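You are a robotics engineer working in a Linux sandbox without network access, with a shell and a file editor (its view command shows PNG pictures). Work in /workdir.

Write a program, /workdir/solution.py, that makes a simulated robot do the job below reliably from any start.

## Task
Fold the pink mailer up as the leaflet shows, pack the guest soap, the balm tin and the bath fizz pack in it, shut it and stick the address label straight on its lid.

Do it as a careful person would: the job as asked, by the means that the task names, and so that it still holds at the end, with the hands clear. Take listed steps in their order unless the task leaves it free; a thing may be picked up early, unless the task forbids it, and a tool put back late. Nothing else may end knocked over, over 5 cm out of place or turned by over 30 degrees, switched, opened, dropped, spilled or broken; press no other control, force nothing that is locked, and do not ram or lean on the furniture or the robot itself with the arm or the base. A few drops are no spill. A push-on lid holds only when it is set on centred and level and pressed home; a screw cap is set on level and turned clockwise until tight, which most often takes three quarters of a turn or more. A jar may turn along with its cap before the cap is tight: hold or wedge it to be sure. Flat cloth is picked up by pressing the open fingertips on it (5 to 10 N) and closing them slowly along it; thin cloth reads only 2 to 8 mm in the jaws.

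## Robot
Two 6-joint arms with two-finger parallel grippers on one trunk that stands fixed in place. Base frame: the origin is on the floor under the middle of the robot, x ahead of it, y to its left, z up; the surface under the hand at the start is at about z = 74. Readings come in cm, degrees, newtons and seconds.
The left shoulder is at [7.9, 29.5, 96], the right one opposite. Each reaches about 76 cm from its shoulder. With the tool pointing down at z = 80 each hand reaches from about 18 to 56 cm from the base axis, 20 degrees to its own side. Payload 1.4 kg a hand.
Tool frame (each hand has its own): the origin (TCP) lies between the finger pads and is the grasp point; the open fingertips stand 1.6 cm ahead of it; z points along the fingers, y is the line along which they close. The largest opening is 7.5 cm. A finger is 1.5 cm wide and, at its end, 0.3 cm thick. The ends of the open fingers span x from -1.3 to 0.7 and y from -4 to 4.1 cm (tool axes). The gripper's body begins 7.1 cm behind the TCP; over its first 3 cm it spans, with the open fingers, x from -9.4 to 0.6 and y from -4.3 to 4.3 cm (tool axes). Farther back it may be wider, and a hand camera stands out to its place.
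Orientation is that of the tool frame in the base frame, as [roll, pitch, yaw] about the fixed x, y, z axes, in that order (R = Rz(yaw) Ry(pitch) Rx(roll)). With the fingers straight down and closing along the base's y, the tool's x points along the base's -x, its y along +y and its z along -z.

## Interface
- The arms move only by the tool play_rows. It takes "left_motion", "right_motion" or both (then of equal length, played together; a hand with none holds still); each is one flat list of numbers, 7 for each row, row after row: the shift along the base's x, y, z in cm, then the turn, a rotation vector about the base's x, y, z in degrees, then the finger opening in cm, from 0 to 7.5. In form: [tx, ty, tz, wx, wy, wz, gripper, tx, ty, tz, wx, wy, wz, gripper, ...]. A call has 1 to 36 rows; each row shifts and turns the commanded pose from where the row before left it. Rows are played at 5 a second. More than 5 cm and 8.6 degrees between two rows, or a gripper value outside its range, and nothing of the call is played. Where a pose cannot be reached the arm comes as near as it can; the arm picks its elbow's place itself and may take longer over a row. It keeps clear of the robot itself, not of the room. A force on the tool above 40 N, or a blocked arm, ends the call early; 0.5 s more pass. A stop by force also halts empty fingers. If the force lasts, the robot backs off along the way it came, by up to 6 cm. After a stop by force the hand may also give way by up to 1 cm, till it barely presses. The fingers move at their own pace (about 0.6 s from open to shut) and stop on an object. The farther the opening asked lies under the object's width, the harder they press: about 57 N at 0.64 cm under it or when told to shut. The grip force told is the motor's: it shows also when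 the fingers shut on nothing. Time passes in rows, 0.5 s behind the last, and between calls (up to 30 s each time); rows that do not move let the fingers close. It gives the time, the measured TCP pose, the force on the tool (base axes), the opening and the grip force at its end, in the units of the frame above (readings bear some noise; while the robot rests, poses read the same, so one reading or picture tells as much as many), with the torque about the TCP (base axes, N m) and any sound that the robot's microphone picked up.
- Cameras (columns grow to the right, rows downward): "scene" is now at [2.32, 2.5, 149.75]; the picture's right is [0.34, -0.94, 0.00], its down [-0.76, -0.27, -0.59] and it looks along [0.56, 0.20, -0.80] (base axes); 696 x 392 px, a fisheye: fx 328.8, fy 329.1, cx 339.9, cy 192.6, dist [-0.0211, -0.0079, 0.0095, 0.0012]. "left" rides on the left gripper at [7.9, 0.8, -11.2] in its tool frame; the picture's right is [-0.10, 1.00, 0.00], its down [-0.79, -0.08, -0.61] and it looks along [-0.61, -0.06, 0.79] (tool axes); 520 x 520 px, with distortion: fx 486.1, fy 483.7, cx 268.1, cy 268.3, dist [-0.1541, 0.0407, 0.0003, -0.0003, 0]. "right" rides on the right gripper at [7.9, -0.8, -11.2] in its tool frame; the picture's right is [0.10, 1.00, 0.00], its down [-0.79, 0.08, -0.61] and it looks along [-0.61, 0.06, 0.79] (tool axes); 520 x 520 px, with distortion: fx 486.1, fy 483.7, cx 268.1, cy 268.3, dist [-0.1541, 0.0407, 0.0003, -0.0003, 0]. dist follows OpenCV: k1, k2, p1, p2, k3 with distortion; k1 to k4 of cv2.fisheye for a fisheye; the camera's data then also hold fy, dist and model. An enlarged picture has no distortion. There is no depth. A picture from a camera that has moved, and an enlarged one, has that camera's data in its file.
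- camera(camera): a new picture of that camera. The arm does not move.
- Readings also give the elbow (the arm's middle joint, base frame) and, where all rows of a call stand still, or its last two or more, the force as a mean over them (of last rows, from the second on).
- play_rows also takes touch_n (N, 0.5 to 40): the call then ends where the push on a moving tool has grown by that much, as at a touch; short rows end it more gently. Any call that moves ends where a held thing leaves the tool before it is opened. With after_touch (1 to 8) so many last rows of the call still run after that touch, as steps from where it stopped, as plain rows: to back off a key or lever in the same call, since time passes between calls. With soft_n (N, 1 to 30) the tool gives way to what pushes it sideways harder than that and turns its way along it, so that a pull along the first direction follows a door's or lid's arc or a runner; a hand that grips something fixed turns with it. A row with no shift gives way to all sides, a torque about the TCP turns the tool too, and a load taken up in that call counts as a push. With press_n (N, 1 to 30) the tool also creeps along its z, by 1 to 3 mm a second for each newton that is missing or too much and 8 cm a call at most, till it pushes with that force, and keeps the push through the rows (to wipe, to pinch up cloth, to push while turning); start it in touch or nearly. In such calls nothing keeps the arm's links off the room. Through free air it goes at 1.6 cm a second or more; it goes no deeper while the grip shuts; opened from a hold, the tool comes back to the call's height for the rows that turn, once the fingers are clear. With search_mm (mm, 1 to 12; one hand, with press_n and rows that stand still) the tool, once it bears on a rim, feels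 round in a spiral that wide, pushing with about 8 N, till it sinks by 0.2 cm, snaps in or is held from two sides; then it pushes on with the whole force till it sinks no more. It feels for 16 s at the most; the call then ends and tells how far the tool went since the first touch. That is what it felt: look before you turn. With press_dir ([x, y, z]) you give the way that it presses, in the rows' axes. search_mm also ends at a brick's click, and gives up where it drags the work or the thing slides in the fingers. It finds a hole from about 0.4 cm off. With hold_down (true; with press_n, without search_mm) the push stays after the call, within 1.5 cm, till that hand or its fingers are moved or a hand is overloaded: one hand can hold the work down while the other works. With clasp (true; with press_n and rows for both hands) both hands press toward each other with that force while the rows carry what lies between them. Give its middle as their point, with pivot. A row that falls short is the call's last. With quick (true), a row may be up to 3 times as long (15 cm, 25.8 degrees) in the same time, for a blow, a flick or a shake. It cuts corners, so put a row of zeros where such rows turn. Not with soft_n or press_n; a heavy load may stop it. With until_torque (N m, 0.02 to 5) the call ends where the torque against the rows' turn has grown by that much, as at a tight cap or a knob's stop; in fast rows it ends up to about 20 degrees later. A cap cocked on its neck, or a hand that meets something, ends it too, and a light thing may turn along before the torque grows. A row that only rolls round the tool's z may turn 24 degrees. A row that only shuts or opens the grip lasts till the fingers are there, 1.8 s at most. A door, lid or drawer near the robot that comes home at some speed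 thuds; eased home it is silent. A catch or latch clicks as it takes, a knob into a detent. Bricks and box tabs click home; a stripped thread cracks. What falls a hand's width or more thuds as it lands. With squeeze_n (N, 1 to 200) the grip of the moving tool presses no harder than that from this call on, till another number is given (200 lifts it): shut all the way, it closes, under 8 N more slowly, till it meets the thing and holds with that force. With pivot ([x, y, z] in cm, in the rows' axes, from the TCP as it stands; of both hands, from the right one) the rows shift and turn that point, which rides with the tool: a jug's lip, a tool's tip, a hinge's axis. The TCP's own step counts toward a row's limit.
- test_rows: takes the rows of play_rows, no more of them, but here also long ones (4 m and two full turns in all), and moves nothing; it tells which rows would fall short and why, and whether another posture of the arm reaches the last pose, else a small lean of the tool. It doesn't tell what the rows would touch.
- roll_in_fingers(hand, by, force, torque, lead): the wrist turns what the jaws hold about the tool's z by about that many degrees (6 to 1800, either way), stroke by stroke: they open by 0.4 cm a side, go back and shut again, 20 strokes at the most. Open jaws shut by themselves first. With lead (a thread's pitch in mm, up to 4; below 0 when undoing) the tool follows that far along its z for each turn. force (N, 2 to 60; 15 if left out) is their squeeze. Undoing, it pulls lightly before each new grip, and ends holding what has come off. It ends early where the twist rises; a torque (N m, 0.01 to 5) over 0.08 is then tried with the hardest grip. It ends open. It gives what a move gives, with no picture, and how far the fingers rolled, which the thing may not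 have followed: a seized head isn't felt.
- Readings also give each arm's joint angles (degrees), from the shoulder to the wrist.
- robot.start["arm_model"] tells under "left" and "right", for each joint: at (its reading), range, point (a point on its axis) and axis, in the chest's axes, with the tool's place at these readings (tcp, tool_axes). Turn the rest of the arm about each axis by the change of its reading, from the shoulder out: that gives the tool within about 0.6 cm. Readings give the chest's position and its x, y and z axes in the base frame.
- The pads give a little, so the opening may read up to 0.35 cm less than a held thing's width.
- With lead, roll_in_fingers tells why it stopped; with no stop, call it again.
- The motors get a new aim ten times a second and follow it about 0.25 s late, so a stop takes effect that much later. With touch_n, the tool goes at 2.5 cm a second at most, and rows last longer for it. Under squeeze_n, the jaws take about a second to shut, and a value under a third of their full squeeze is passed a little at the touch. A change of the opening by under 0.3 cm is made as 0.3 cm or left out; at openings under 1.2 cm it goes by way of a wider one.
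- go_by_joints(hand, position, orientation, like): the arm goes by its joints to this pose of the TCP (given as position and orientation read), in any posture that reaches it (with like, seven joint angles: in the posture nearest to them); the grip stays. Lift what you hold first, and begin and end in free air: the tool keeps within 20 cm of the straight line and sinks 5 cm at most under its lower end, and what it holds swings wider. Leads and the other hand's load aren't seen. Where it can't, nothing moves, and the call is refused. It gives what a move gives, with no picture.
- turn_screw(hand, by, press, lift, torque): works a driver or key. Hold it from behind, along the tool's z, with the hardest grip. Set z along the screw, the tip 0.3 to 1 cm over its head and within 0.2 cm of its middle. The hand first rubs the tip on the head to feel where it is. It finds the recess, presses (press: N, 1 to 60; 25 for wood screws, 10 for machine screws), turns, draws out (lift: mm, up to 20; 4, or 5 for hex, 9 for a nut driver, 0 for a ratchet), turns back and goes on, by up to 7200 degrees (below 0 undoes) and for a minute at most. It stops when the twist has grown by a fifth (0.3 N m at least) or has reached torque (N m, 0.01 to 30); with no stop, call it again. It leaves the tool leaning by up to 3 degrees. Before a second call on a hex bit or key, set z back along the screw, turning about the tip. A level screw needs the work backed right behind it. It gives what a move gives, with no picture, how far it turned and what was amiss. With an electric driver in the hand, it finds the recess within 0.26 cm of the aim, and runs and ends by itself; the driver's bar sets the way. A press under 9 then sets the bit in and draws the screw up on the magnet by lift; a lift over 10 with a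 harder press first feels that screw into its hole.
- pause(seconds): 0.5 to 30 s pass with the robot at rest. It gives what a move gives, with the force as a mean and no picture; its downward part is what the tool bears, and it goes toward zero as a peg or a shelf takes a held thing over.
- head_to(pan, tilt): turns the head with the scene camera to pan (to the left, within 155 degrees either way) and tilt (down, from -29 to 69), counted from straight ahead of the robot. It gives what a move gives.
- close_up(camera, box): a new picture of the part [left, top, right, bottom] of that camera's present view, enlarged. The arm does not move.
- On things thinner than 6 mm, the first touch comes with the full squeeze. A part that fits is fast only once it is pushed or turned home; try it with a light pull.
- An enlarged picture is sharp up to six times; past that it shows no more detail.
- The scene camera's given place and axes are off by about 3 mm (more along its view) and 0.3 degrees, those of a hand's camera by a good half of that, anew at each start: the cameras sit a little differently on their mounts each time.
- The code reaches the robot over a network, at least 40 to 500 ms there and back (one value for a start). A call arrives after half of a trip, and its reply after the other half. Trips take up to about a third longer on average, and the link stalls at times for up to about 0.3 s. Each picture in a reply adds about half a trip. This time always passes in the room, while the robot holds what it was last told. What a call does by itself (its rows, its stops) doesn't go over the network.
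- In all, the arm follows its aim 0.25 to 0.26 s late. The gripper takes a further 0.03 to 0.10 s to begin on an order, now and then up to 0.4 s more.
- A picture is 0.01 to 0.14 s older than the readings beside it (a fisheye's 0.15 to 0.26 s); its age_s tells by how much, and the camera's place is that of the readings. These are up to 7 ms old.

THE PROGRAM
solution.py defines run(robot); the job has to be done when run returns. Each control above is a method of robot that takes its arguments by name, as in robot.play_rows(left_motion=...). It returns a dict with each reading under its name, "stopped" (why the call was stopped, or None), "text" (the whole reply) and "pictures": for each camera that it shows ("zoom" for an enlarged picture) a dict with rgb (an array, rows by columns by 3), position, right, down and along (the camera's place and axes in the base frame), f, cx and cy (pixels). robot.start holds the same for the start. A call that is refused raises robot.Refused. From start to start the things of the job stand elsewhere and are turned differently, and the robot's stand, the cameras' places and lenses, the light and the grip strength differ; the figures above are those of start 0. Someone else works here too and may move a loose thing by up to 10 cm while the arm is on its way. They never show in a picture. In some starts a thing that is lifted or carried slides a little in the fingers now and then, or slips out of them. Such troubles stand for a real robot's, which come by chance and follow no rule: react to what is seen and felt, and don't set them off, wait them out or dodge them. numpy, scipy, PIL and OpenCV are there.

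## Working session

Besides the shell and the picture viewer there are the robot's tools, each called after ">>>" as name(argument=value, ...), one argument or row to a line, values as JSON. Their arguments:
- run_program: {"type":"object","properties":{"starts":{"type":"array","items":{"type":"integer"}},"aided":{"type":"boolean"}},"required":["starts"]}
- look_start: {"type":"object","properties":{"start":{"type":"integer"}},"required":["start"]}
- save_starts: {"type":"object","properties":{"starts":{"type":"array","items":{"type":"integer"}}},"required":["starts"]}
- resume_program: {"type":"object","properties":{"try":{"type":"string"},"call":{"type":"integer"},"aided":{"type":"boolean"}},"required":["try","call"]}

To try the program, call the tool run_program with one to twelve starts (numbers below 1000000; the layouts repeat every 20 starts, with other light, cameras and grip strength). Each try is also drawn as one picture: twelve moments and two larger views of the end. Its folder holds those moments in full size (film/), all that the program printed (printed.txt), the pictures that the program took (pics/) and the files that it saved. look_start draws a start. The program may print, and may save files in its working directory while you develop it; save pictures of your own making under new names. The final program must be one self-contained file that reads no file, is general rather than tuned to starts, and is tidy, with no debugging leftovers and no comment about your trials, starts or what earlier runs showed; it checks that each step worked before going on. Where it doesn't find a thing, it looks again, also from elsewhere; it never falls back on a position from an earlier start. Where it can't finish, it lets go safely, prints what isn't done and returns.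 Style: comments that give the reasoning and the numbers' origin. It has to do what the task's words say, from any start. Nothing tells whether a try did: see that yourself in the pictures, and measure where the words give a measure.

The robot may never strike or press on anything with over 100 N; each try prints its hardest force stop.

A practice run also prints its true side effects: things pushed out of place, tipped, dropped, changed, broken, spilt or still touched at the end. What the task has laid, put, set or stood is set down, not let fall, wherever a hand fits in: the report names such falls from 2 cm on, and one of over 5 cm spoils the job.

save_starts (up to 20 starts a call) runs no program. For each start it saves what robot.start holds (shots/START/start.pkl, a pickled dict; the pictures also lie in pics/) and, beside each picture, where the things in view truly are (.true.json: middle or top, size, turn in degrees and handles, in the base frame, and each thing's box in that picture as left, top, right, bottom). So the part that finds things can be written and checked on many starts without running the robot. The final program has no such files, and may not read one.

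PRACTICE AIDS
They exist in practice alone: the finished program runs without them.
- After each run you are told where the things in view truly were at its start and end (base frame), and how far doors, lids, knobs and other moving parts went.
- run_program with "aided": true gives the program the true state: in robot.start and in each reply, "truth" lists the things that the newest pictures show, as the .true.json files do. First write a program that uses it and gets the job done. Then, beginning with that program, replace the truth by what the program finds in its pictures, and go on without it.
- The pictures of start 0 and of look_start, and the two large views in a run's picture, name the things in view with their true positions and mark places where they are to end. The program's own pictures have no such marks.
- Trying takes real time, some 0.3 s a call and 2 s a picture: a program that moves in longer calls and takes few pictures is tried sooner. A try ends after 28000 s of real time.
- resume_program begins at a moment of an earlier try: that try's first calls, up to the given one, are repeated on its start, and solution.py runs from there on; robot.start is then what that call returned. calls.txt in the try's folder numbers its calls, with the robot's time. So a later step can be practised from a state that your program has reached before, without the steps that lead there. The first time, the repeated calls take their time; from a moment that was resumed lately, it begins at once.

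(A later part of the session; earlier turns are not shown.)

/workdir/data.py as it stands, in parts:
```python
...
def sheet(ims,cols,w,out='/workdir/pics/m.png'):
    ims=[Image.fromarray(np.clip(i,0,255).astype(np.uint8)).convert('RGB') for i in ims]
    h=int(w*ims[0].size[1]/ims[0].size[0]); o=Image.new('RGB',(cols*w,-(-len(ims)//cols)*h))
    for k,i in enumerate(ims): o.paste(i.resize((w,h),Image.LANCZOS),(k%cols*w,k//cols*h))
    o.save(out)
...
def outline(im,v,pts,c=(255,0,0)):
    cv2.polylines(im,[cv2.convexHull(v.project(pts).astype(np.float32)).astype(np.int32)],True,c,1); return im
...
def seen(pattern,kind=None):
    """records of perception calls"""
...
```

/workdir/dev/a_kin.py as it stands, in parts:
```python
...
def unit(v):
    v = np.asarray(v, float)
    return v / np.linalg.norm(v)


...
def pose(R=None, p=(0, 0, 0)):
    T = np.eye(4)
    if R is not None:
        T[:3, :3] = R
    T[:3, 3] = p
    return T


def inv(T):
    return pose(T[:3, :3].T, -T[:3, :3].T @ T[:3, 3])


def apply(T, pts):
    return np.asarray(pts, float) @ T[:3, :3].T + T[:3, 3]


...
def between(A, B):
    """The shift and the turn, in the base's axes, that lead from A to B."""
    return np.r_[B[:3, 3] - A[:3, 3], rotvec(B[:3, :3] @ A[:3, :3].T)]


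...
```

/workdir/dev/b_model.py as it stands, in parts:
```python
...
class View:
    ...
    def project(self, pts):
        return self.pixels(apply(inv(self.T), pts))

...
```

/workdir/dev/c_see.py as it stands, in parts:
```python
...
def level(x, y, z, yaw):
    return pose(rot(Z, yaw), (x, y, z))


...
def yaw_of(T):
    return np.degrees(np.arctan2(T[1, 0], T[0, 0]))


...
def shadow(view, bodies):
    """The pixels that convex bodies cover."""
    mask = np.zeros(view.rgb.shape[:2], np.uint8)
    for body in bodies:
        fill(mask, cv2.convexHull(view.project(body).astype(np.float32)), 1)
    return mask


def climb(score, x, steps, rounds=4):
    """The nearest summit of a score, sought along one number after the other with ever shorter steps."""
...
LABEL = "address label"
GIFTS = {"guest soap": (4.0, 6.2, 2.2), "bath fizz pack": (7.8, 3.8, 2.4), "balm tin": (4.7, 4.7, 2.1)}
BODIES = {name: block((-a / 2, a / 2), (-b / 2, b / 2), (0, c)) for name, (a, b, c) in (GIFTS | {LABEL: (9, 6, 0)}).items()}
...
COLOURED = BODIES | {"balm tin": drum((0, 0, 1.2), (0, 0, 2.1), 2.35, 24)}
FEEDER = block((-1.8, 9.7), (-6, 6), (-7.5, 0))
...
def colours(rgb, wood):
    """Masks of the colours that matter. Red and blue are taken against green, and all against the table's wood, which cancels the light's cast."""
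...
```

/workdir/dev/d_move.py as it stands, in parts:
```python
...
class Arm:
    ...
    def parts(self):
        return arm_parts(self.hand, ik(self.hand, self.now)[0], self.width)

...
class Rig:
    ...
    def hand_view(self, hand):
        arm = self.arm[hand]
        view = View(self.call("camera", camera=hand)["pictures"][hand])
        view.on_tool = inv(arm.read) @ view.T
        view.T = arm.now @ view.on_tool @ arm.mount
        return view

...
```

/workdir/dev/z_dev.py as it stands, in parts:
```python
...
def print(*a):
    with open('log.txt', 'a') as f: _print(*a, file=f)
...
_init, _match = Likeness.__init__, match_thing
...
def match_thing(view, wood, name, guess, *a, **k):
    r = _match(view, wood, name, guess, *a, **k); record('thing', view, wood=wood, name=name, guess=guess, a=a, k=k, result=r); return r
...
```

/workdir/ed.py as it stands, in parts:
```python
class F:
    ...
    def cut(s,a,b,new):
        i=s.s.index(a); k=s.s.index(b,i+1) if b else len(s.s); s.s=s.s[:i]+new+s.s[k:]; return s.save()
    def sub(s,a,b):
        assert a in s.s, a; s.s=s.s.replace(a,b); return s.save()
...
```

```bash
cd /workdir && cat data.py dry.py D P Q; cat ed.py
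```

```text
"""offline data: exec(open('data.py').read())"""
import sys,glob
_argv=sys.argv; sys.argv=['x']; exec(open('/workdir/dry.py').read().split("if __name__")[0]); sys.argv=_argv
from PIL import Image, ImageDraw
def load_view(f):
    d=json.load(open(f[:-4]+'.json')); d['rgb']=np.array(Image.open(f).convert('RGB')); return View(d)
def pname(n): return n[12:].replace(' wall','').replace('lid wing','wing').replace(' flap','')
def looks(run):
    """(picture, job with arms, true box, true angles, fresh angle names) for each look of a run"""
    d=f'/workdir/runs/{run}'
    j=Dry(R0); j.load(sorted(glob.glob(d+'/ck_*.pkl'),key=os.path.getmtime)[-1])
    arms=[]
    with open(d+'/arms.pkl','rb') as f:
        try:
            while 1: arms.append(pickle.load(f))
        except EOFError: pass
    tr={n:t for n,p,t in map(json.loads,open(d+'/truths.jsonl'))}
    LONG={v:pname('pink mailer '+k) for k,v in SHORT.items()}
    for l in open(d+'/log.txt'):
        m=re.match(r'(\d+) @\S* (\d+) ',l)
        if not m: continue
        n=int(m[1]); t={x['name']:x for x in tr.get(n) or []}
        a=[x for x in arms if x[0]<n]
        if 'pink mailer' not in t or not a: continue
        for h in HANDS: j.arm[h].__dict__.update(a[-1][1][h])
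        ang=dict.fromkeys(PANELS,0.)
        for k,v in re.findall(r'(tuck flap|\w+)[=~](-?\d+)',l): ang[LONG.get(k,'tuck')]=float(v)
        fresh=[pname(k) for k,x in t.items() if 'now' in x]
        ang|={pname(k):x['now'] for k,x in t.items() if 'now' in x}
        v=load_view(glob.glob(f'{d}/pics/{m[2]}_zoom.png')[0]); v.T=v.T@j.scene_mount
        b=t['pink mailer']; j.truth=t
        yield m[2],v,j,level(*b['centre'][:2],j.table,b['yaw']+90),ang,fresh
def sheet(ims,cols,w,out='/workdir/pics/m.png'):
    ims=[Image.fromarray(np.clip(i,0,255).astype(np.uint8)).convert('RGB') for i in ims]
    h=int(w*ims[0].size[1]/ims[0].size[0]); o=Image.new('RGB',(cols*w,-(-len(ims)//cols)*h))
    for k,i in enumerate(ims): o.paste(i.resize((w,h),Image.LANCZOS),(k%cols*w,k//cols*h))
    o.save(out)
def at_call(run,n,ck=None):
    """job (arms as at call n) and the view taken by call n, and its truth"""
    d=f'/workdir/runs/{run}'; j=Dry(R0)
    cks=[(pickle.load(open(f,'rb'))['ncall'],f) for f in glob.glob(d+'/ck_*.pkl')]; j.load(max(c for c in cks if c[0]<=n)[1])
    with open(d+'/arms.pkl','rb') as f:
        try:
            while (x:=pickle.load(f))[0]<n:
                for h in HANDS: j.arm[h].__dict__.update(x[1][h])
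                j.box=x[2]
        except EOFError: pass
    _,p,t=[x for x in map(json.loads,open(d+'/truths.jsonl')) if x[0]==n][0]
    v=load_view(f'{d}/pics/{p}'); cam=p[4:-4]
    if cam in HANDS: a=j.arm[cam]; v.T=a.now@inv(a.read)@v.T@a.mount
    else: v.T=v.T@j.scene_mount
    return j,v,{x['name']:x for x in t or []}
def outline(im,v,pts,c=(255,0,0)):
    cv2.polylines(im,[cv2.convexHull(v.project(pts).astype(np.float32)).astype(np.int32)],True,c,1); return im
def arms(run):
    out={}
    with open(f'/workdir/runs/{run}/arms.pkl','rb') as f:
        try:
            while 1: x=pickle.load(f); out[x[0]]=x
        except EOFError: pass
    return out

def seen(pattern,kind=None):
    """records of perception calls"""
    for f in sorted(glob.glob(f'/workdir/runs/{pattern}/seen.pkl')):
        with open(f,'rb') as h:
            while 1:
                try: d=pickle.load(h)
                except EOFError: break
                if kind and d['kind']!=kind: continue
                v=View.__new__(View); v.__dict__.update(d['view']); v.rgb=cv2.imdecode(d['jpg'],1)[...,::-1].astype(np.float32)
                d['view']=v; d['run']=f.split('/')[-2]
                m=d['truth'].get('pink mailer')
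                if m: d['tbox']=level(*m['centre'][:2],d['table'],m['yaw']+90); d['tang']=dict.fromkeys(PANELS,0.)|{pname(k):x['now'] for k,x in d['truth'].items() if 'now' in x}
                yield __import__('types').SimpleNamespace(**d)
"""dry.py "stages" [x y yaw ...] : reach and clearances without the simulator"""
import sys,glob
src=''.join(open(f).read() for f in sorted(glob.glob('/workdir/dev/[a-z]_*.py'))+['/workdir/dev/exp.py'])
exec(src)
print=_print
class R0: start=pickle.load(open('/workdir/shots/5/start.pkl','rb'))
class Dry(Dev):
    dry=True
    def call(self,name,**kw):
        self.ncall+=1; self.clicks+=1
        if name=='play_rows': self.t+=.7+len(kw.get('left_motion',kw.get('right_motion')))/35
        for a in self.arm.values(): a.q_read=a.q; a.width=6.7 if a.grip==0 and a.push[2]<-10 else a.grip
        return {'stopped':None,'text':''}
    def snap(self,*a,**k): pass
    def expect(self,*a): pass
    def check_lid(self): self.park("left"); self.go("left", TRAVEL, (self.at((0, 14, 9), jaws(90, 42)), OPEN)); self.park("left")
    def look(self,*a,**k): return 0
    def find(self,name): return self.places[name]
    def confirm(self,hand,name,expected): return expected
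    def grasp(self,hand,what,a,b,**k): self.go(hand,a)
    def survey(self):
        for name in BODIES:
            t=self.truth[name]; self.note(name,level(*t['centre'][:2],81.5 if name==LABEL else 74.8,t['yaw']+90*('soap' in name or name==LABEL)))
        a,b=(self.places[n][:3,3] for n in ('guest soap','bath fizz pack'))
        self.things['board']=apply(level(*(a+b)[:2]/2,74,np.degrees(np.arctan2(*(a-b)[1::-1]))),BOARD)
        if os.path.exists(f:=f'/workdir/shots/{self.start%20}/survey.pkl'): d=pickle.load(open(f,'rb')); self.things,self.places=d['things'],d['places']
    def zoom(self,*a): pass
    def overview(self,*a): pass
    def show(self,*a,**k): pass
def truth_of(s):
    out={}
    for f in glob.glob(f'/workdir/shots/{s}/pics/*.true.json'):
        d=json.load(open(f)); out|={t['name']:t for t in (d if isinstance(d,list) else d.get('things',d))}
    out.setdefault('address label',{'centre':[38,-46,81.5],'yaw':-80}); return out
ALL="survey back_ears front walls set_for_packing pack_all wing:left wing:right shut label"
def dry(stages,start,quiet=False):
    j=Dry(R0); j.park(*HANDS); j.truth=truth_of(start); j.box=j.true_box(); j.start=start; stages=stages.replace('ALL',ALL)
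    if CK: j.load('/workdir/runs/'+CK)
    j.worst.clear(); out=[]
    for st in stages.split():
        name,*args=st.split(':'); j.stage=st
        try: globals()[name](j,*args) if name.startswith('x_') else getattr(j,name)(*args)
        except Failed as e: out.append(f'{st} FAILED {e}'); break
        out.append(f'{st} t={j.t:.0f} '+' '.join(f'{k}={v[0]}{v[1]}@{v[2]}' for k,v in j.worst.items() if v[0]<{'joint':10,'cmd hands':2,'hands':2.5,'table':2,'card':1,'stuff':2}.get(k,4.5))); j.worst.clear()
    print(start,'\n   '.join(out[-1:] if quiet else out))
CK=None
if __name__=='__main__':
    if sys.argv[-1].endswith('.pkl'): CK=sys.argv.pop()
    for k in sys.argv[2:] or [11]: dry(sys.argv[1],int(k),len(sys.argv)>3)
#!/bin/bash
# D "stages" starts... : planner choices
cd /workdir; export OMP_NUM_THREADS=1; st="$1"; shift
echo "$@" | tr ' ' '\n' | xargs -P2 -I{} sh -c "python3 dry.py '$st' {} 2>&1 | grep -E 'best|route|FAILED|Error|could not' | tr -d \"\\n'\" | sed -E 's/np.int64//g; s/([0-9]\\.[0-9])[0-9]+/\\1/g; s/ +/ /g; s/^/{}:/; s/$/\n/'"
#!/bin/bash
# P run from to [cols width step] : log lines of calls from..to; montage of the pictures among them
cd /workdir; d=runs/$1; python3 - "$@" <<'F'
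import sys,re,json,subprocess
d='runs/'+sys.argv[1]; a,b=int(sys.argv[2]),int(sys.argv[3]); old={}
for l in open(d+'/log.txt'):
    m=re.match(r'\s*(?:!! |SEE |confirm )?(\d+) ',l)
    new={k:int(v) for k,v in re.findall(r' (\w+)[=~](-?\d+)',l)}
    if m and a<=int(m[1])<=b:
        l=re.sub(r' (\w+)[=~](-?\d+)',lambda x:x[0] if abs(int(x[2])-old.get(x[1],0))>1 else '',l.rstrip()); print(re.sub(r' r\[[-0-9 ]+\]','',l)[:220])
    if new: old=new
fs=[d+'/pics/'+j[1] for j in map(json.loads,open(d+'/truths.jsonl')) if a<=j[0]<=b]
if len(sys.argv)>4: subprocess.run(['python3','mont.py','pics/m.png',sys.argv[4],sys.argv[5],*[f.replace('.json','.png') for f in fs[::int((sys.argv[6:] or [1])[0])]]])
F
#!/bin/bash
# Q run pattern before after : log slice around the first match
cd /workdir; n=$(grep -n "$2" runs/$1/log.txt | sed -n "${5:-1}p" | cut -d: -f1); c=$(head -$n runs/$1/log.txt | grep -oE '^[0-9]+ ' | tail -1); echo "--- $1 $c $(head -$n runs/$1/log.txt | grep -oE ' (B|F)[=~][0-9]+' | tail -2 | tr -d '\n')"; ./P $1 $((c-$3)) $((c+$4)) | sed -E 's/ box\[[^]]*\] -?[0-9]+\/0//' | cut -c1-170
class F:
    def __init__(s,p): s.p=p if '/' in p or p.endswith('.py') else __import__('glob').glob(f'/workdir/dev/{p}*.py')[0]; s.s=open(s.p).read()
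    def cut(s,a,b,new):
        i=s.s.index(a); k=s.s.index(b,i+1) if b else len(s.s); s.s=s.s[:i]+new+s.s[k:]; return s.save()
    def sub(s,a,b):
        assert a in s.s, a; s.s=s.s.replace(a,b); return s.save()
    def save(s): open(s.p,'w').write(s.s); return s
```

```bash
cd /workdir && cat > /tmp/tin.py <<'E'
exec(open('/workdir/data.py').read())
ims=[]
for d in seen('107_*','thing'):
    if d.name!='balm tin' or not d.k.get('rise'): continue
    place,share=d.result
    t=d.truth.get('balm tin')
    print(d.run,d.n,round(share,2),(place-d.guess)[:3,3].round(1),d.guess[:3,3].round(1),t['centre'],d.wood.round())
    im=d.view.rgb.copy(); m=colours(d.view.rgb,d.wood)
    im2=im.copy(); im2[m['balm tin']]=(0,255,0); im2[m[LABEL]]=(0,0,255)
    for i in (im,im2): outline(i,d.view,apply(d.guess,COLOURED['balm tin']),(255,255,255)); outline(i,d.view,apply(place,COLOURED['balm tin']),(255,0,0))
    c=d.view.project(d.guess[:3,3]).astype(int).clip(130,390)
    ims.append(np.r_[im[c[1]-130:c[1]+130,c[0]-130:c[0]+130],im2[c[1]-130:c[1]+130,c[0]-130:c[0]+130]])
sheet(ims,9,200)
E
python3 /tmp/tin.py
```

```text
107_start0 290 0.84 [0.4 0.1 0. ] [45.5 35.9 74.8] [45.1, 35.5, 75.8] [178. 158. 127.]
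107_start0 297 0.51 [ 0.4 -0.1 -0.1] [39.1 -7.3 81.2] [38.4, -7.5, 82.5] [178. 158. 127.]
107_start13 340 0.0 [14.5  7.9  0. ] [44.2 29.1 74.8] [38.0, 27.5, 75.8] [213. 188. 158.]
107_start13 348 0.19 [ 2.9 -0.2 -3.2] [37.9 27.2 74.8] [38.0, 27.5, 75.8] [213. 188. 158.]
107_start13 354 0.33 [ 0.3  0.1 -0.3] [37.9 27.2 74.8] [38.0, 27.5, 75.8] [213. 188. 158.]
107_start13 360 0.32 [ 0.4  0.  -0.5] [37.9 27.2 74.8] [38.0, 27.5, 75.8] [213. 188. 158.]
107_start13 366 0.33 [ 0.5  0.1 -0.6] [37.9 27.2 74.8] [38.0, 27.5, 75.8] [213. 188. 158.]
107_start14 290 0.7 [-0.1  0.1 -0.2] [52.3 22.2 74.8] [52.5, 22.0, 75.8] [180. 169. 141.]
107_start14 297 0.82 [ 0.3 -0.1 -0.1] [39.6 -6.6 80.7] [39.7, -6.9, 81.9] [180. 169. 141.]
107_start16 265 0.54 [ 0.2  0.1 -0.1] [43.  31.3 74.8] [42.8, 30.9, 75.8] [201. 180. 144.]
107_start16 272 0.3 [ 0.6  0.  -0.2] [41.4 -2.  81. ] [41.2, -2.2, 82.1] [201. 180. 144.]
107_start16 279 0.71 [ 0.4  0.1 -0.2] [42.8 31.4 74.8] [42.7, 31.1, 75.8] [201. 180. 144.]
107_start16 286 0.43 [ 1.3  0.  -0.8] [41.1 -2.1 80.8] [40.7, -2.3, 82.2] [201. 180. 144.]
107_start18 324 0.5 [ 0.2 -0.  -0. ] [41.1 26.4 74.8] [40.3, 25.9, 75.8] [169. 154. 124.]
107_start18 331 0.62 [ 0.5 -0.1 -0.2] [40.2 -7.  81.4] [39.4, -7.2, 82.7] [169. 154. 124.]
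107_start4 263 0.64 [ 0.1 -0.1 -0.1] [47.3 31.4 74.8] [47.5, 31.2, 75.8] [201. 185. 154.]
107_start4 270 0.5 [ 0.9 -0.1 -0.4] [38.7 -2.5 81.1] [39.0, -2.5, 82.4] [201. 185. 154.]
```

View /workdir/pics/m.png

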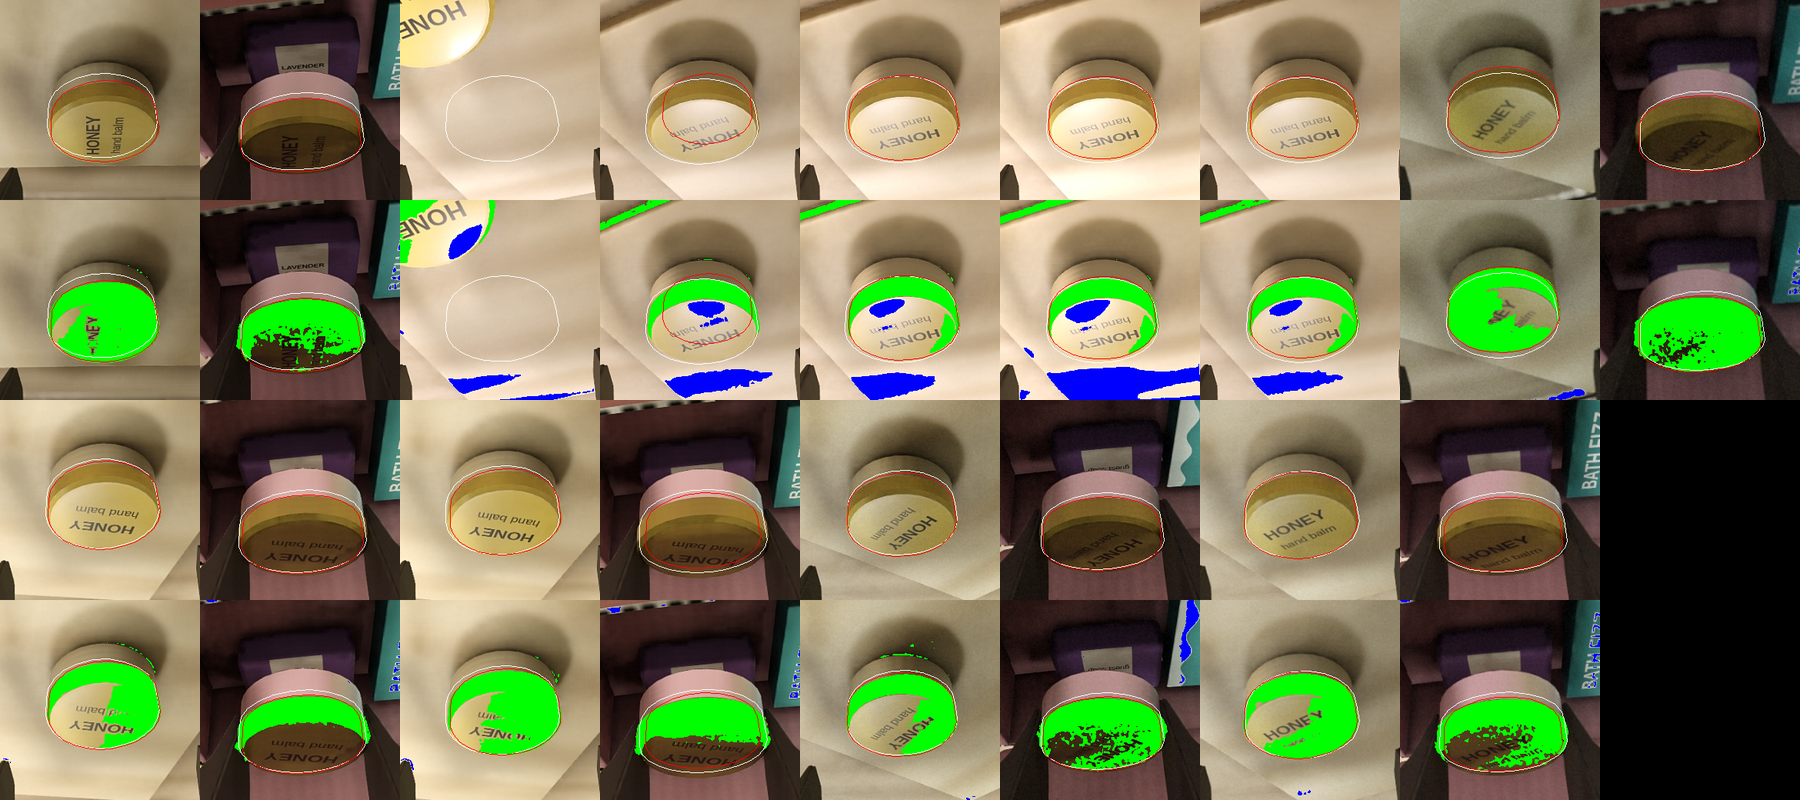

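```bash
cd /workdir && PYTHONPATH=. python3 - <<'E'
from ed import F
F('c_see').cut('def match_thing', None, '''def match_thing(view, wood, name, guess, turns=(0,), rise=0.0, hiding=()):
    """The place near guess where a thing's outline covers most of its colour, and that colour's share in it, less what spills over.
    White is part of the wrappers, so it counts a little for them. rise is the step in height: 0 where that is known."""
    masks, free = colours(view.rgb, wood), shadow(view, hiding) == 0
    worth = np.select([masks[name], masks[LABEL]], [1, 0.3], -1).astype(np.float32)
    worth = cv2.morphologyEx(worth, cv2.MORPH_CLOSE, np.ones((9, 9))) * free
    body = COLOURED[name]

    def place(x):
        return guess @ level(x[0], x[1], x[2] * rise, x[3])

    def cover(body, x):
        return shadow(view, [apply(place(x), body)]) > 0

    def matt(x):
        """From near by, the tin's top mirrors the lamp or the dark hand: where it has no colour, it is left out."""
        return cover(body, x) > (cover(body[24:], x) & ~masks[name] if name == TIN and rise else False)

    def score(x):
        return worth[matt(x)].sum() - 30 * abs(x[:3]).sum()

    x = max((climb(score, np.r_[0., 0, 0, turn], (0.5, 0.5, 1, 8), 5) for turn in turns), key=lambda found: found[1])[0]
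    if name == LABEL and len(turns) > 1:
        x = max(x, x + (0, 0, 0, 180), key=lambda x: masks["dark"][cover(FEEDER, x)].sum())
    spill = masks[name][cover(body * (1.4, 1.4, 1), x) > cover(body, x)].sum()
    return place(x), (masks[name][matt(x) & free].sum() - 1.5 * spill) / ((matt(x) & free).sum() + 100)
''').sub('LABEL = "address label"','LABEL, TIN = "address label", "balm tin"').sub('"bath fizz pack": (7.8, 3.8, 2.4), "balm tin"','"bath fizz pack": (7.8, 3.8, 2.4), TIN').sub('BODIES["balm tin"]','BODIES[TIN]').sub('{"balm tin": drum','{TIN: drum').sub('            "balm tin": (blue','            TIN: (blue')
F('d_watch').sub('"balm tin"','TIN'); F('e_').sub('"balm tin"','TIN'); F('f_').sub('"balm tin"','TIN')
E
cat > /tmp/tin.py <<'E'
exec(open('/workdir/data.py').read())
ims=[]
for d in seen('107_*','thing'):
    if d.name==LABEL or not d.k.get('rise'): continue
    place,share=_match(d.view,d.wood,d.name,d.guess,*d.a,**d.k)
    t=d.truth.get(d.name); tr=np.array(t['centre'])+(*d.e0[:2],-GIFTS[d.name][2]/2)
    print(d.run,d.n,d.name[:9],round(d.result[1],2),round(share,2),'old',(d.result[0]-d.guess)[:3,3].round(1),'new',(place-d.guess)[:3,3].round(1),'true',(tr-d.guess[:3,3]).round(1))
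    im=d.view.rgb.copy()
    outline(im,d.view,apply(d.guess,COLOURED[d.name]),(255,255,255)); outline(im,d.view,apply(place,COLOURED[d.name]),(255,0,0))
    c=d.view.project(d.guess[:3,3]).astype(int).clip(170,350)
    ims.append(im[c[1]-170:c[1]+170,c[0]-170:c[0]+170])
sheet(ims,9,200)
E
python3 /tmp/tin.py
```

```text
107_start0 260 guest soa 0.74 0.74 old [0.2 1.  0. ] new [0.2 1.  0.1] true [ 0.1 -0.3 -0. ]
107_start0 267 guest soa 0.67 0.67 old [ 1.2 -0.  -0. ] new [ 1.2 -0.  -0. ] true [-0.6 -0.2  0.4]
107_start0 275 bath fizz 0.8 0.8 old [0.2 0.1 0.1] new [0.2 0.1 0.1] true [ 0.1 -0.2 -0. ]
107_start0 282 bath fizz 0.65 0.64 old [ 0.1 -0.  -0. ] new [0.1 0.  0. ] true [-0.1 -0.1  0. ]
107_start0 290 balm tin 0.84 0.96 old [0.4 0.1 0. ] new [0.4 0.1 0.1] true [ 0.1 -0.2 -0.1]
107_start0 297 balm tin 0.51 0.88 old [ 0.4 -0.1 -0.1] new [ 0.4 -0.1 -0. ] true [-0.2 -0.1  0.3]
107_start13 310 guest soa 0.72 0.72 old [ 0.4  0.1 -0.2] new [ 0.4  0.1 -0.2] true [ 0.1 -0.2 -0. ]
107_start13 317 guest soa 0.81 0.81 old [ 0.1 -0.  -0. ] new [ 0.1 -0.  -0. ] true [-0.2 -0.1  0. ]
107_start13 325 bath fizz 0.82 0.82 old [ 0.3 -0.  -0.2] new [ 0.3  0.  -0.2] true [ 0.  -0.1 -0. ]
107_start13 332 bath fizz 0.78 0.78 old [ 0.1  0.  -0. ] new [ 0.1  0.  -0. ] true [-0.  -0.1  0.1]
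107_start13 340 balm tin 0.0 0.0 old [14.5  7.9  0. ] new [13.8  7.8  0. ] true [-6.3 -2.1 -0.1]
107_start13 348 balm tin 0.19 0.94 old [ 2.9 -0.2 -3.2] new [0.  0.1 0.1] true [ 0.  -0.2 -0.1]
107_start13 354 balm tin 0.33 0.95 old [ 0.3  0.1 -0.3] new [ 0.1  0.1 -0.1] true [ 0.  -0.2 -0.1]
107_start13 360 balm tin 0.32 0.95 old [ 0.4  0.  -0.5] new [-0.   0.1  0. ] true [ 0.  -0.2 -0.1]
107_start13 366 balm tin 0.33 0.95 old [ 0.5  0.1 -0.6] new [-0.   0.1  0.1] true [ 0.  -0.2 -0.1]
107_start14 260 guest soa 0.71 0.71 old [-0.1  0.5 -0.1] new [-0.1  0.5 -0.1] true [-0.3 -0.2  0. ]
107_start14 267 guest soa 0.79 0.79 old [ 0.2 -0.2 -0. ] new [ 0.2 -0.2 -0. ] true [-0.3 -0.3  0.2]
107_start14 275 bath fizz 0.72 0.72 old [ 0.  -0.2 -0.1] new [ 0.1 -0.3 -0.1] true [-0.2 -0.1  0. ]
107_start14 282 bath fizz 0.64 0.65 old [-0.2 -0.  -0.1] new [-0.3 -0.1 -0. ] true [-0.3 -0.2  0. ]
107_start14 290 balm tin 0.7 0.97 old [-0.1  0.1 -0.2] new [-0.5  0.2  0.2] true [-0.1 -0.2 -0. ]
107_start14 297 balm tin 0.82 0.94 old [ 0.3 -0.1 -0.1] new [ 0.2 -0.1  0.1] true [-0.2 -0.2  0.2]
107_start16 235 guest soa 0.73 0.73 old [ 0.7 -0.3 -0.2] new [ 0.6 -0.3 -0.2] true [-0.1 -0.3 -0. ]
107_start16 242 guest soa 0.78 0.78 old [ 0.2  0.1 -0. ] new [ 0.2  0.1 -0. ] true [-0.6 -0.1  0.1]
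107_start16 250 bath fizz 0.81 0.81 old [0.1 0.2 0.1] new [0.1 0.3 0.1] true [-0.1 -0.3 -0. ]
107_start16 257 bath fizz 0.72 0.72 old [-0.  0.  0.] new [-0.  0.  0.] true [-0.1 -0.2  0. ]
107_start16 265 balm tin 0.54 0.96 old [ 0.2  0.1 -0.1] new [-0.   0.1  0.2] true [ 0.1 -0.2 -0.1]
107_start16 272 balm tin 0.3 0.83 old [ 0.6  0.  -0.2] new [ 0.3  0.  -0. ] true [-0.   0.   0.1]
107_start16 279 balm tin 0.71 0.97 old [ 0.4  0.1 -0.2] new [-0.1  0.1  0.4] true [ 0.1 -0.2 -0.1]
107_start16 286 balm tin 0.43 0.84 old [ 1.3  0.  -0.8] new [ 0.4 -0.  -0. ] true [-0.2 -0.1  0.3]
107_start18 294 guest soa 0.74 0.73 old [ 0.5  0.1 -0.1] new [ 0.5  0.2 -0.1] true [-0.1 -0.2  0. ]
107_start18 301 guest soa 0.81 0.82 old [-0.  -0.  -0.1] new [-0.  -0.1 -0.1] true [-0.4 -0.   0. ]
107_start18 309 bath fizz 0.82 0.82 old [ 0.1 -0.1  0.2] new [ 0.1 -0.1  0.2] true [-0.2 -0.3  0. ]
107_start18 316 bath fizz 0.64 0.64 old [0.3 0.  0. ] new [0.3 0.  0. ] true [0.1 0.  0.1]
107_start18 324 balm tin 0.5 0.97 old [ 0.2 -0.  -0. ] new [ 0.  -0.   0.2] true [-0.2 -0.3 -0. ]
107_start18 331 balm tin 0.62 0.92 old [ 0.5 -0.1 -0.2] new [ 0.2 -0.   0.1] true [-0.2 -0.   0.2]
107_start4 233 guest soa 0.74 0.74 old [ 0.2  0.1 -0.2] new [ 0.2  0.1 -0.2] true [-0.6 -0.4  0. ]
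107_start4 240 guest soa 0.75 0.75 old [ 0.5 -0.1  0. ] new [ 0.5 -0.1  0. ] true [-0.6  0.   0.3]
107_start4 248 bath fizz 0.81 0.81 old [ 0.1 -0.3  0.1] new [ 0.1 -0.3  0.1] true [-0.3 -0.3  0. ]
107_start4 255 bath fizz 0.64 0.64 old [ 0.1 -0.  -0. ] new [ 0.1 -0.  -0. ] true [-0.1 -0.   0.1]
107_start4 263 balm tin 0.64 0.97 old [ 0.1 -0.1 -0.1] new [-0.  -0.1  0.2] true [-0.3 -0.3 -0. ]
107_start4 270 balm tin 0.5 0.85 old [ 0.9 -0.1 -0.4] new [ 0.6 -0.1 -0.1] true [-0.2 -0.   0.2]
```

View /workdir/pics/m.png

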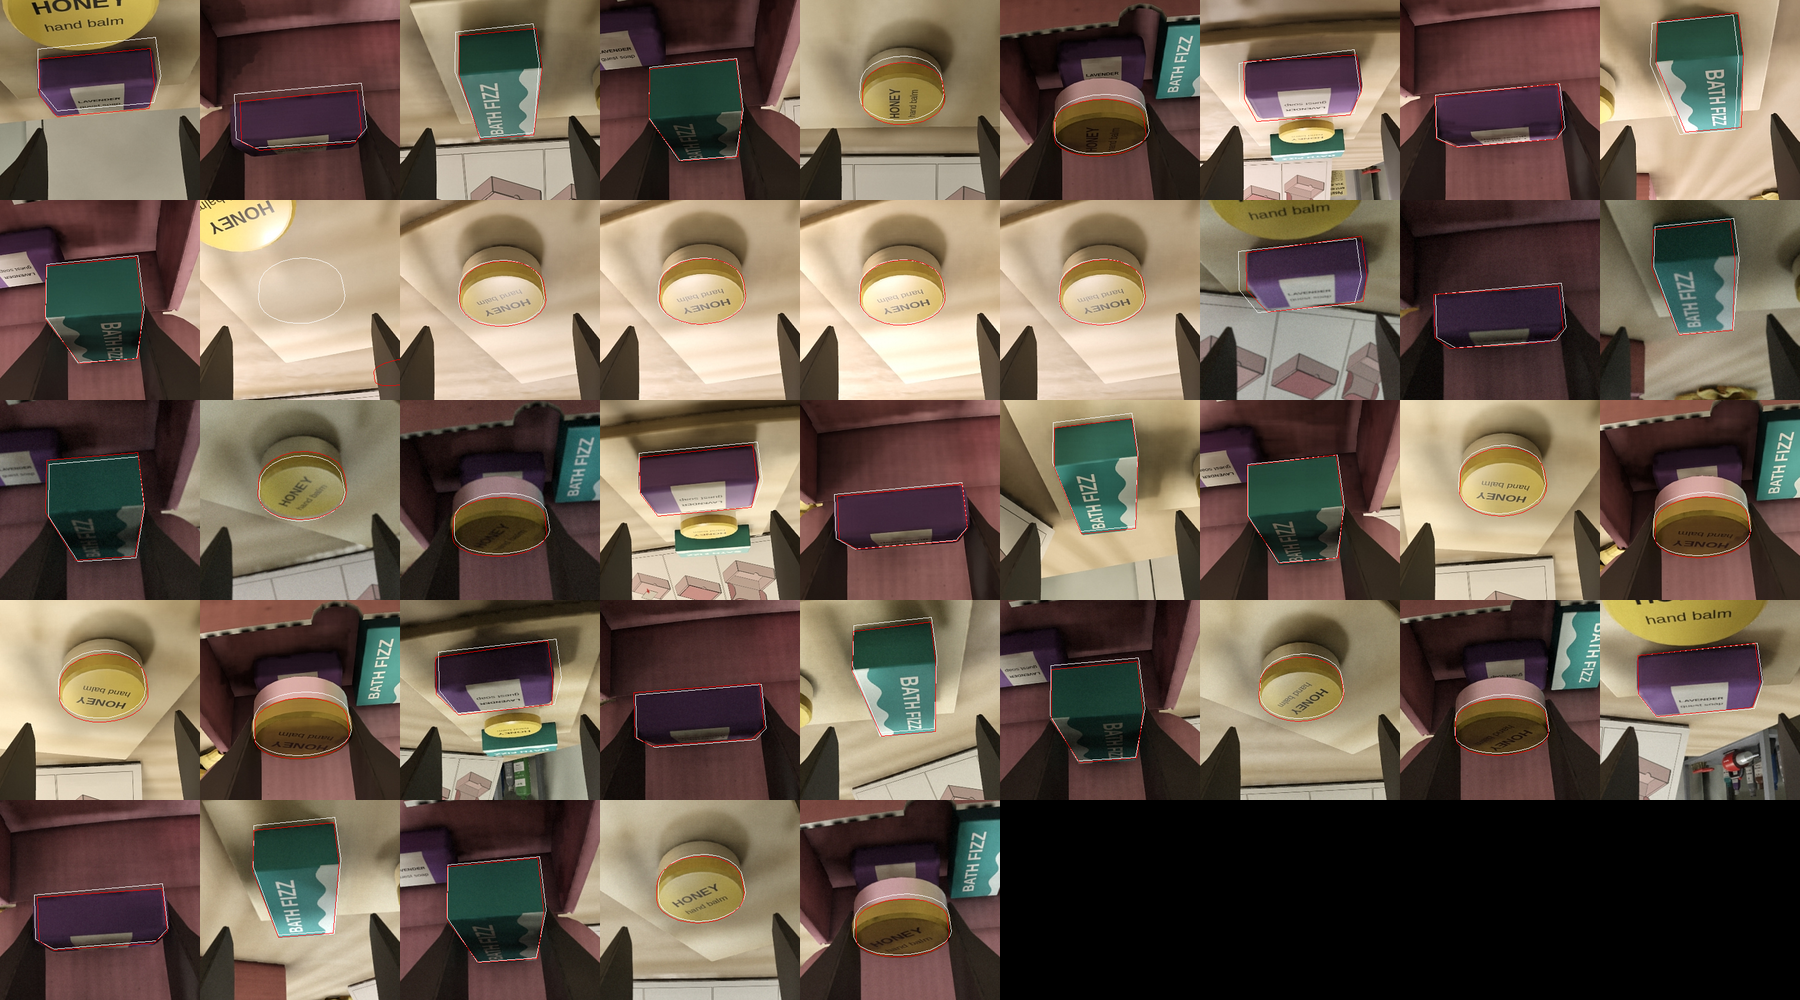

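```bash
cd /workdir && PYTHONPATH=. python3 - <<'E'
from ed import F
F('c_see').sub('''        return guess @ level(x[0], x[1], x[2] * rise, x[3])
''','''        return pose(p=x[2] * near * unit((view.T - guess)[:3, 3])) @ guess @ level(x[0], x[1], 0, x[3])
''').sub('turns=(0,), rise=0.0,','turns=(0,), near=False,').sub('name == TIN and rise','name == TIN and near').sub(' rise is the step in height: 0 where that is known.',' Only a near camera can also tell the distance.').sub('(0.5, 0.5, 1, 8), 5)','(0.5, 0.5, 0.5, 8), 5)')
F('d_watch').sub('''            place, share = match_thing(self.hand_view(camera), self.wood[camera], name, expected, rise=0.3, hiding=self.arm[camera].parts[:4])
''','''            view = self.hand_view(camera)
            nearer = [apply(self.places[gift], BODIES[gift]) for gift in GIFTS
                      if gift != name and 3 < (inv(view.T) @ self.places[gift])[2, 3] < (inv(view.T) @ expected)[2, 3] - 1]
            place, share = match_thing(view, self.wood[camera], name, expected, near=True, hiding=self.arm[camera].parts[:4] + nearer)
''')
E
sed -i "s/    place,share=_match(d.view,d.wood,d.name,d.guess,\*d.a,\*\*d.k)/    P={g:level(*(np.array(d.truth[g]['centre'][:2])+d.e0[:2]),74.8,d.truth[g]['yaw']+90*('soap' in g)) for g in GIFTS}\n    near=[apply(P[g],BODIES[g]) for g in GIFTS if g!=d.name and 3<(inv(d.view.T)@P[g])[2,3]<(inv(d.view.T)@d.guess)[2,3]-1]\n    place,share=_match(d.view,d.wood,d.name,d.guess,near=True,hiding=d.k['hiding']+near)/" /tmp/tin.py; python3 /tmp/tin.py | grep -v "107_start13 3[56]" | cut -c5-
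```

```text
start0 260 guest soa 0.74 0.74 old [0.2 1.  0. ] new [0.2 0.6 0.3] true [ 0.1 -0.3 -0. ]
start0 267 guest soa 0.67 0.78 old [ 1.2 -0.  -0. ] new [ 0.2 -0.2  0.3] true [-0.6 -0.2  0.4]
start0 275 bath fizz 0.8 0.79 old [0.2 0.1 0.1] new [0.2 0.1 0. ] true [ 0.1 -0.2 -0. ]
start0 282 bath fizz 0.65 0.66 old [ 0.1 -0.  -0. ] new [-0.   0.   0.1] true [-0.1 -0.1  0. ]
start0 290 balm tin 0.84 0.97 old [0.4 0.1 0. ] new [-0.   0.   0.5] true [ 0.1 -0.2 -0.1]
start0 297 balm tin 0.51 0.96 old [ 0.4 -0.1 -0.1] new [-1.2 -0.   1. ] true [-0.2 -0.1  0.3]
start13 310 guest soa 0.72 0.73 old [ 0.4  0.1 -0.2] new [ 0.6  0.2 -0.3] true [ 0.1 -0.2 -0. ]
start13 317 guest soa 0.81 0.8 old [ 0.1 -0.  -0. ] new [ 0.6  0.  -0.2] true [-0.2 -0.1  0. ]
start13 325 bath fizz 0.82 0.82 old [ 0.3 -0.  -0.2] new [ 0.3  0.  -0.1] true [ 0.  -0.1 -0. ]
start13 332 bath fizz 0.78 0.74 old [ 0.1  0.  -0. ] new [ 0.4 -0.1 -0.2] true [-0.  -0.1  0.1]
start13 340 balm tin 0.0 0.0 old [14.5  7.9  0. ] new [ 9.9  5.3 -0.3] true [-6.3 -2.1 -0.1]
start13 348 balm tin 0.19 0.93 old [ 2.9 -0.2 -3.2] new [ 0.2  0.  -0.2] true [ 0.  -0.2 -0.1]
start14 260 guest soa 0.71 0.73 old [-0.1  0.5 -0.1] new [ 0.2  0.6 -0.3] true [-0.3 -0.2  0. ]
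start14 267 guest soa 0.79 0.79 old [ 0.2 -0.2 -0. ] new [ 0.2 -0.2 -0. ] true [-0.3 -0.3  0.2]
start14 275 bath fizz 0.72 0.73 old [ 0.  -0.2 -0.1] new [ 0.1 -0.5 -0.3] true [-0.2 -0.1  0. ]
start14 282 bath fizz 0.64 0.64 old [-0.2 -0.  -0.1] new [-0.3  0.   0. ] true [-0.3 -0.2  0. ]
start14 290 balm tin 0.7 0.97 old [-0.1  0.1 -0.2] new [-0.6  0.3  0.5] true [-0.1 -0.2 -0. ]
start14 297 balm tin 0.82 0.98 old [ 0.3 -0.1 -0.1] new [-0.4 -0.1  0.5] true [-0.2 -0.2  0.2]
start16 235 guest soa 0.73 0.72 old [ 0.7 -0.3 -0.2] new [ 0.5 -0.2 -0.2] true [-0.1 -0.3 -0. ]
start16 242 guest soa 0.78 0.79 old [ 0.2  0.1 -0. ] new [0.1 0.1 0. ] true [-0.6 -0.1  0.1]
start16 250 bath fizz 0.81 0.8 old [0.1 0.2 0.1] new [0.  0.2 0.1] true [-0.1 -0.3 -0. ]
start16 257 bath fizz 0.72 0.71 old [-0.  0.  0.] new [ 0.1  0.  -0. ] true [-0.1 -0.2  0. ]
start16 265 balm tin 0.54 0.96 old [ 0.2  0.1 -0.1] new [0.  0.1 0.2] true [ 0.1 -0.2 -0.1]
start16 272 balm tin 0.3 0.9 old [ 0.6  0.  -0.2] new [-0.1  0.   0.3] true [-0.   0.   0.1]
start16 279 balm tin 0.71 0.97 old [ 0.4  0.1 -0.2] new [0.2 0.1 0. ] true [ 0.1 -0.2 -0.1]
start16 286 balm tin 0.43 0.97 old [ 1.3  0.  -0.8] new [-0.5 -0.   0.7] true [-0.2 -0.1  0.3]
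start18 294 guest soa 0.74 0.74 old [ 0.5  0.1 -0.1] new [ 0.8  0.4 -0.3] true [-0.1 -0.2  0. ]
start18 301 guest soa 0.81 0.78 old [-0.  -0.  -0.1] new [ 0.6 -0.1 -0.3] true [-0.4 -0.   0. ]
start18 309 bath fizz 0.82 0.82 old [ 0.1 -0.1  0.2] new [ 0.  -0.1  0.2] true [-0.2 -0.3  0. ]
start18 316 bath fizz 0.64 0.62 old [0.3 0.  0. ] new [ 0.4 -0.  -0.1] true [0.1 0.  0.1]
start18 324 balm tin 0.5 0.96 old [ 0.2 -0.  -0. ] new [-0.  -0.   0.2] true [-0.2 -0.3 -0. ]
start18 331 balm tin 0.62 0.88 old [ 0.5 -0.1 -0.2] new [-3.3  0.3  2.4] true [-0.2 -0.   0.2]
start4 233 guest soa 0.74 0.73 old [ 0.2  0.1 -0.2] new [ 0.4  0.1 -0.2] true [-0.6 -0.4  0. ]
start4 240 guest soa 0.75 0.78 old [ 0.5 -0.1  0. ] new [ 0.2 -0.   0.1] true [-0.6  0.   0.3]
start4 248 bath fizz 0.81 0.8 old [ 0.1 -0.3  0.1] new [ 0.1 -0.2  0.1] true [-0.3 -0.3  0. ]
start4 255 bath fizz 0.64 0.6 old [ 0.1 -0.  -0. ] new [ 0.4 -0.2 -0.2] true [-0.1 -0.   0.1]
start4 263 balm tin 0.64 0.97 old [ 0.1 -0.1 -0.1] new [-0.1 -0.1  0.1] true [-0.3 -0.3 -0. ]
start4 270 balm tin 0.5 0.91 old [ 0.9 -0.1 -0.4] new [-2.   0.2  1.6] true [-0.2 -0.   0.2]
```

```bash
cd /workdir && PYTHONPATH=. python3 - <<'E'
from ed import F
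F('c_see').sub("- 30 * abs(x[:3]).sum()","- 30 * abs(x[:2]).sum() - 700 * x[2] ** 2")
E
python3 /tmp/tin.py | grep -v "107_start13 3[56]" | cut -c5- | awk '{print}' | grep -E "tin|soa" | sed 's/old \[[^]]*\]//'
```

```text
start0 260 guest soa 0.74 0.75  new [0.2 0.9 0.1] true [ 0.1 -0.3 -0. ]
start0 267 guest soa 0.67 0.68  new [ 1.1 -0.   0. ] true [-0.6 -0.2  0.4]
start0 290 balm tin 0.84 0.97  new [0.2 0.1 0.2] true [ 0.1 -0.2 -0.1]
start0 297 balm tin 0.51 0.89  new [ 0.3 -0.1  0. ] true [-0.2 -0.1  0.3]
start13 310 guest soa 0.72 0.73  new [ 0.6  0.2 -0.3] true [ 0.1 -0.2 -0. ]
start13 317 guest soa 0.81 0.82  new [ 0.3 -0.  -0.1] true [-0.2 -0.1  0. ]
start13 340 balm tin 0.0 0.0  new [13.8  7.8  0. ] true [-6.3 -2.1 -0.1]
start13 348 balm tin 0.19 0.94  new [ 0.2  0.  -0.1] true [ 0.  -0.2 -0.1]
start14 260 guest soa 0.71 0.72  new [-0.   0.6 -0.1] true [-0.3 -0.2  0. ]
start14 267 guest soa 0.79 0.79  new [ 0.2 -0.2 -0. ] true [-0.3 -0.3  0.2]
start14 290 balm tin 0.7 0.98  new [-0.2  0.1  0. ] true [-0.1 -0.2 -0. ]
start14 297 balm tin 0.82 0.94  new [ 0.2 -0.1  0. ] true [-0.2 -0.2  0.2]
start16 235 guest soa 0.73 0.72  new [ 0.5 -0.2 -0.2] true [-0.1 -0.3 -0. ]
start16 242 guest soa 0.78 0.79  new [0.2 0.1 0. ] true [-0.6 -0.1  0.1]
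start16 265 balm tin 0.54 0.96  new [0.1 0.1 0.1] true [ 0.1 -0.2 -0.1]
start16 272 balm tin 0.3 0.83  new [0.2 0.  0.1] true [-0.   0.   0.1]
start16 279 balm tin 0.71 0.97  new [0.2 0.1 0. ] true [ 0.1 -0.2 -0.1]
start16 286 balm tin 0.43 0.86  new [ 0.3 -0.   0.1] true [-0.2 -0.1  0.3]
start18 294 guest soa 0.74 0.73  new [ 0.6  0.3 -0.2] true [-0.1 -0.2  0. ]
start18 301 guest soa 0.81 0.8  new [ 0.1 -0.1 -0.1] true [-0.4 -0.   0. ]
start18 324 balm tin 0.5 0.96  new [ 0.1 -0.   0. ] true [-0.2 -0.3 -0. ]
start18 331 balm tin 0.62 0.92  new [ 0.2 -0.1  0.1] true [-0.2 -0.   0.2]
start4 233 guest soa 0.74 0.74  new [ 0.1  0.  -0.1] true [-0.6 -0.4  0. ]
start4 240 guest soa 0.75 0.77  new [ 0.3 -0.   0.1] true [-0.6  0.   0.3]
start4 263 balm tin 0.64 0.97  new [ 0.1 -0.1  0. ] true [-0.3 -0.3 -0. ]
start4 270 balm tin 0.5 0.91  new [ 0.2 -0.1  0.1] true [-0.2 -0.   0.2]
```

```bash
cd /workdir && cat > /tmp/lab2.py <<'E'
exec(open('/workdir/data.py').read())
ims=[]
for d in seen('107_*','thing'):
    if d.name!=LABEL or d.stage!='label': continue
    place,share=d.result
    t=d.truth.get(d.name); tr=np.array(t['centre'])+(*d.e0[:2],0)
    print(d.run,d.n,round(share,2),'seen',between(d.guess,place)[[0,1,2,5]].round(1),'true',(tr-d.guess[:3,3]).round(1),round(t['yaw']+90+d.e0[2]-yaw_of(d.guess),1),t['at']==d.n, 'on box',apply(inv(d.tbox),t['centre']).round(1),round(t['yaw']+90-yaw_of(d.tbox)))
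    im=d.view.rgb.copy()
    outline(im,d.view,apply(d.guess,COLOURED[d.name]),(0,0,255)); outline(im,d.view,apply(place,COLOURED[d.name]),(255,0,0))
    ims.append(im)
sheet(ims,6,300)
E
python3 /tmp/lab2.py
```

```text
107_start0 374 0.83 seen [0. 0. 0. 0.] true [-0.   0.3 -0. ] 0.4 True on box [ -5.6 -38.3   7.5] 9
107_start0 382 0.78 seen [-0.7  0.1  0.5  0. ] true [ 0.   0.1 -0.2] -0.5 True on box [ 0.7 -1.3 10.6] -1
107_start0 396 0.79 seen [ 0.9 -0.1  0.  -2.5] true [ 1.  -0.1 -0. ] -2.1 True on box [ 1.2 -1.9  5.4] -2
107_start14 387 0.8 seen [-0.   0.   0.  -0.5] true [-0.1  0.4  0. ] -0.5 True on box [-11.  -40.4   7.5] -14
107_start14 395 0.79 seen [-0.6 -0.1  0.4  1.3] true [-0.   0.1 -0.2] -1.2 True on box [ 0.5 -1.5 10.1] 0
107_start14 409 0.77 seen [ 1.2 -0.2  0.  -4. ] true [ 0.9 -0.1  0.1] -3.5 True on box [ 1.2 -2.   5.5] -3
107_start16 363 0.81 seen [-0. -0.  0.  0.] true [ 0.1  0.3 -0. ] 0.5 True on box [-21.9 -42.3   7.5] 24
107_start16 371 0.68 seen [-0.  -0.8  0.1 -1.3] true [ 0.8 -0.8 -0.6] -1.3 True on box [ 1.1 -2.9 10.1] -1
107_start16 385 0.78 seen [ 0.9 -0.4  0.  -0.5] true [ 0.9 -0.4  0.1] -0.2 True on box [ 1.2 -2.1  5.5] -1
107_start18 407 0.81 seen [ 0. -0.  0.  0.] true [0.1 0.2 0. ] 0.7 True on box [ -7.6 -41.3   7.5] -31
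107_start18 417 0.74 seen [-1.1 -0.1  0.8  0. ] true [-0.2 -0.  -0.4] 0.3 True on box [ 0.4 -2.2 10.4] 3
107_start18 431 0.75 seen [ 1.1 -0.5  0.   1. ] true [ 0.8 -0.5  0.1] 2.2 True on box [ 1.2 -2.3  5.5] 2
107_start4 350 0.79 seen [0. 0. 0. 0.] true [0.1 0.2 0. ] -0.3 True on box [ -7.6 -46.4   7.5] 6
107_start4 358 0.67 seen [-0.7  0.1  0.4  0.8] true [ 0.1  0.3 -0.4] -0.9 True on box [ 1.  -1.3 10.3] 0
107_start4 372 0.78 seen [ 1.1 -0.2  0.  -4. ] true [ 0.9 -0.1  0.1] -4.1 True on box [ 1.4 -1.9  5.5] -4
```

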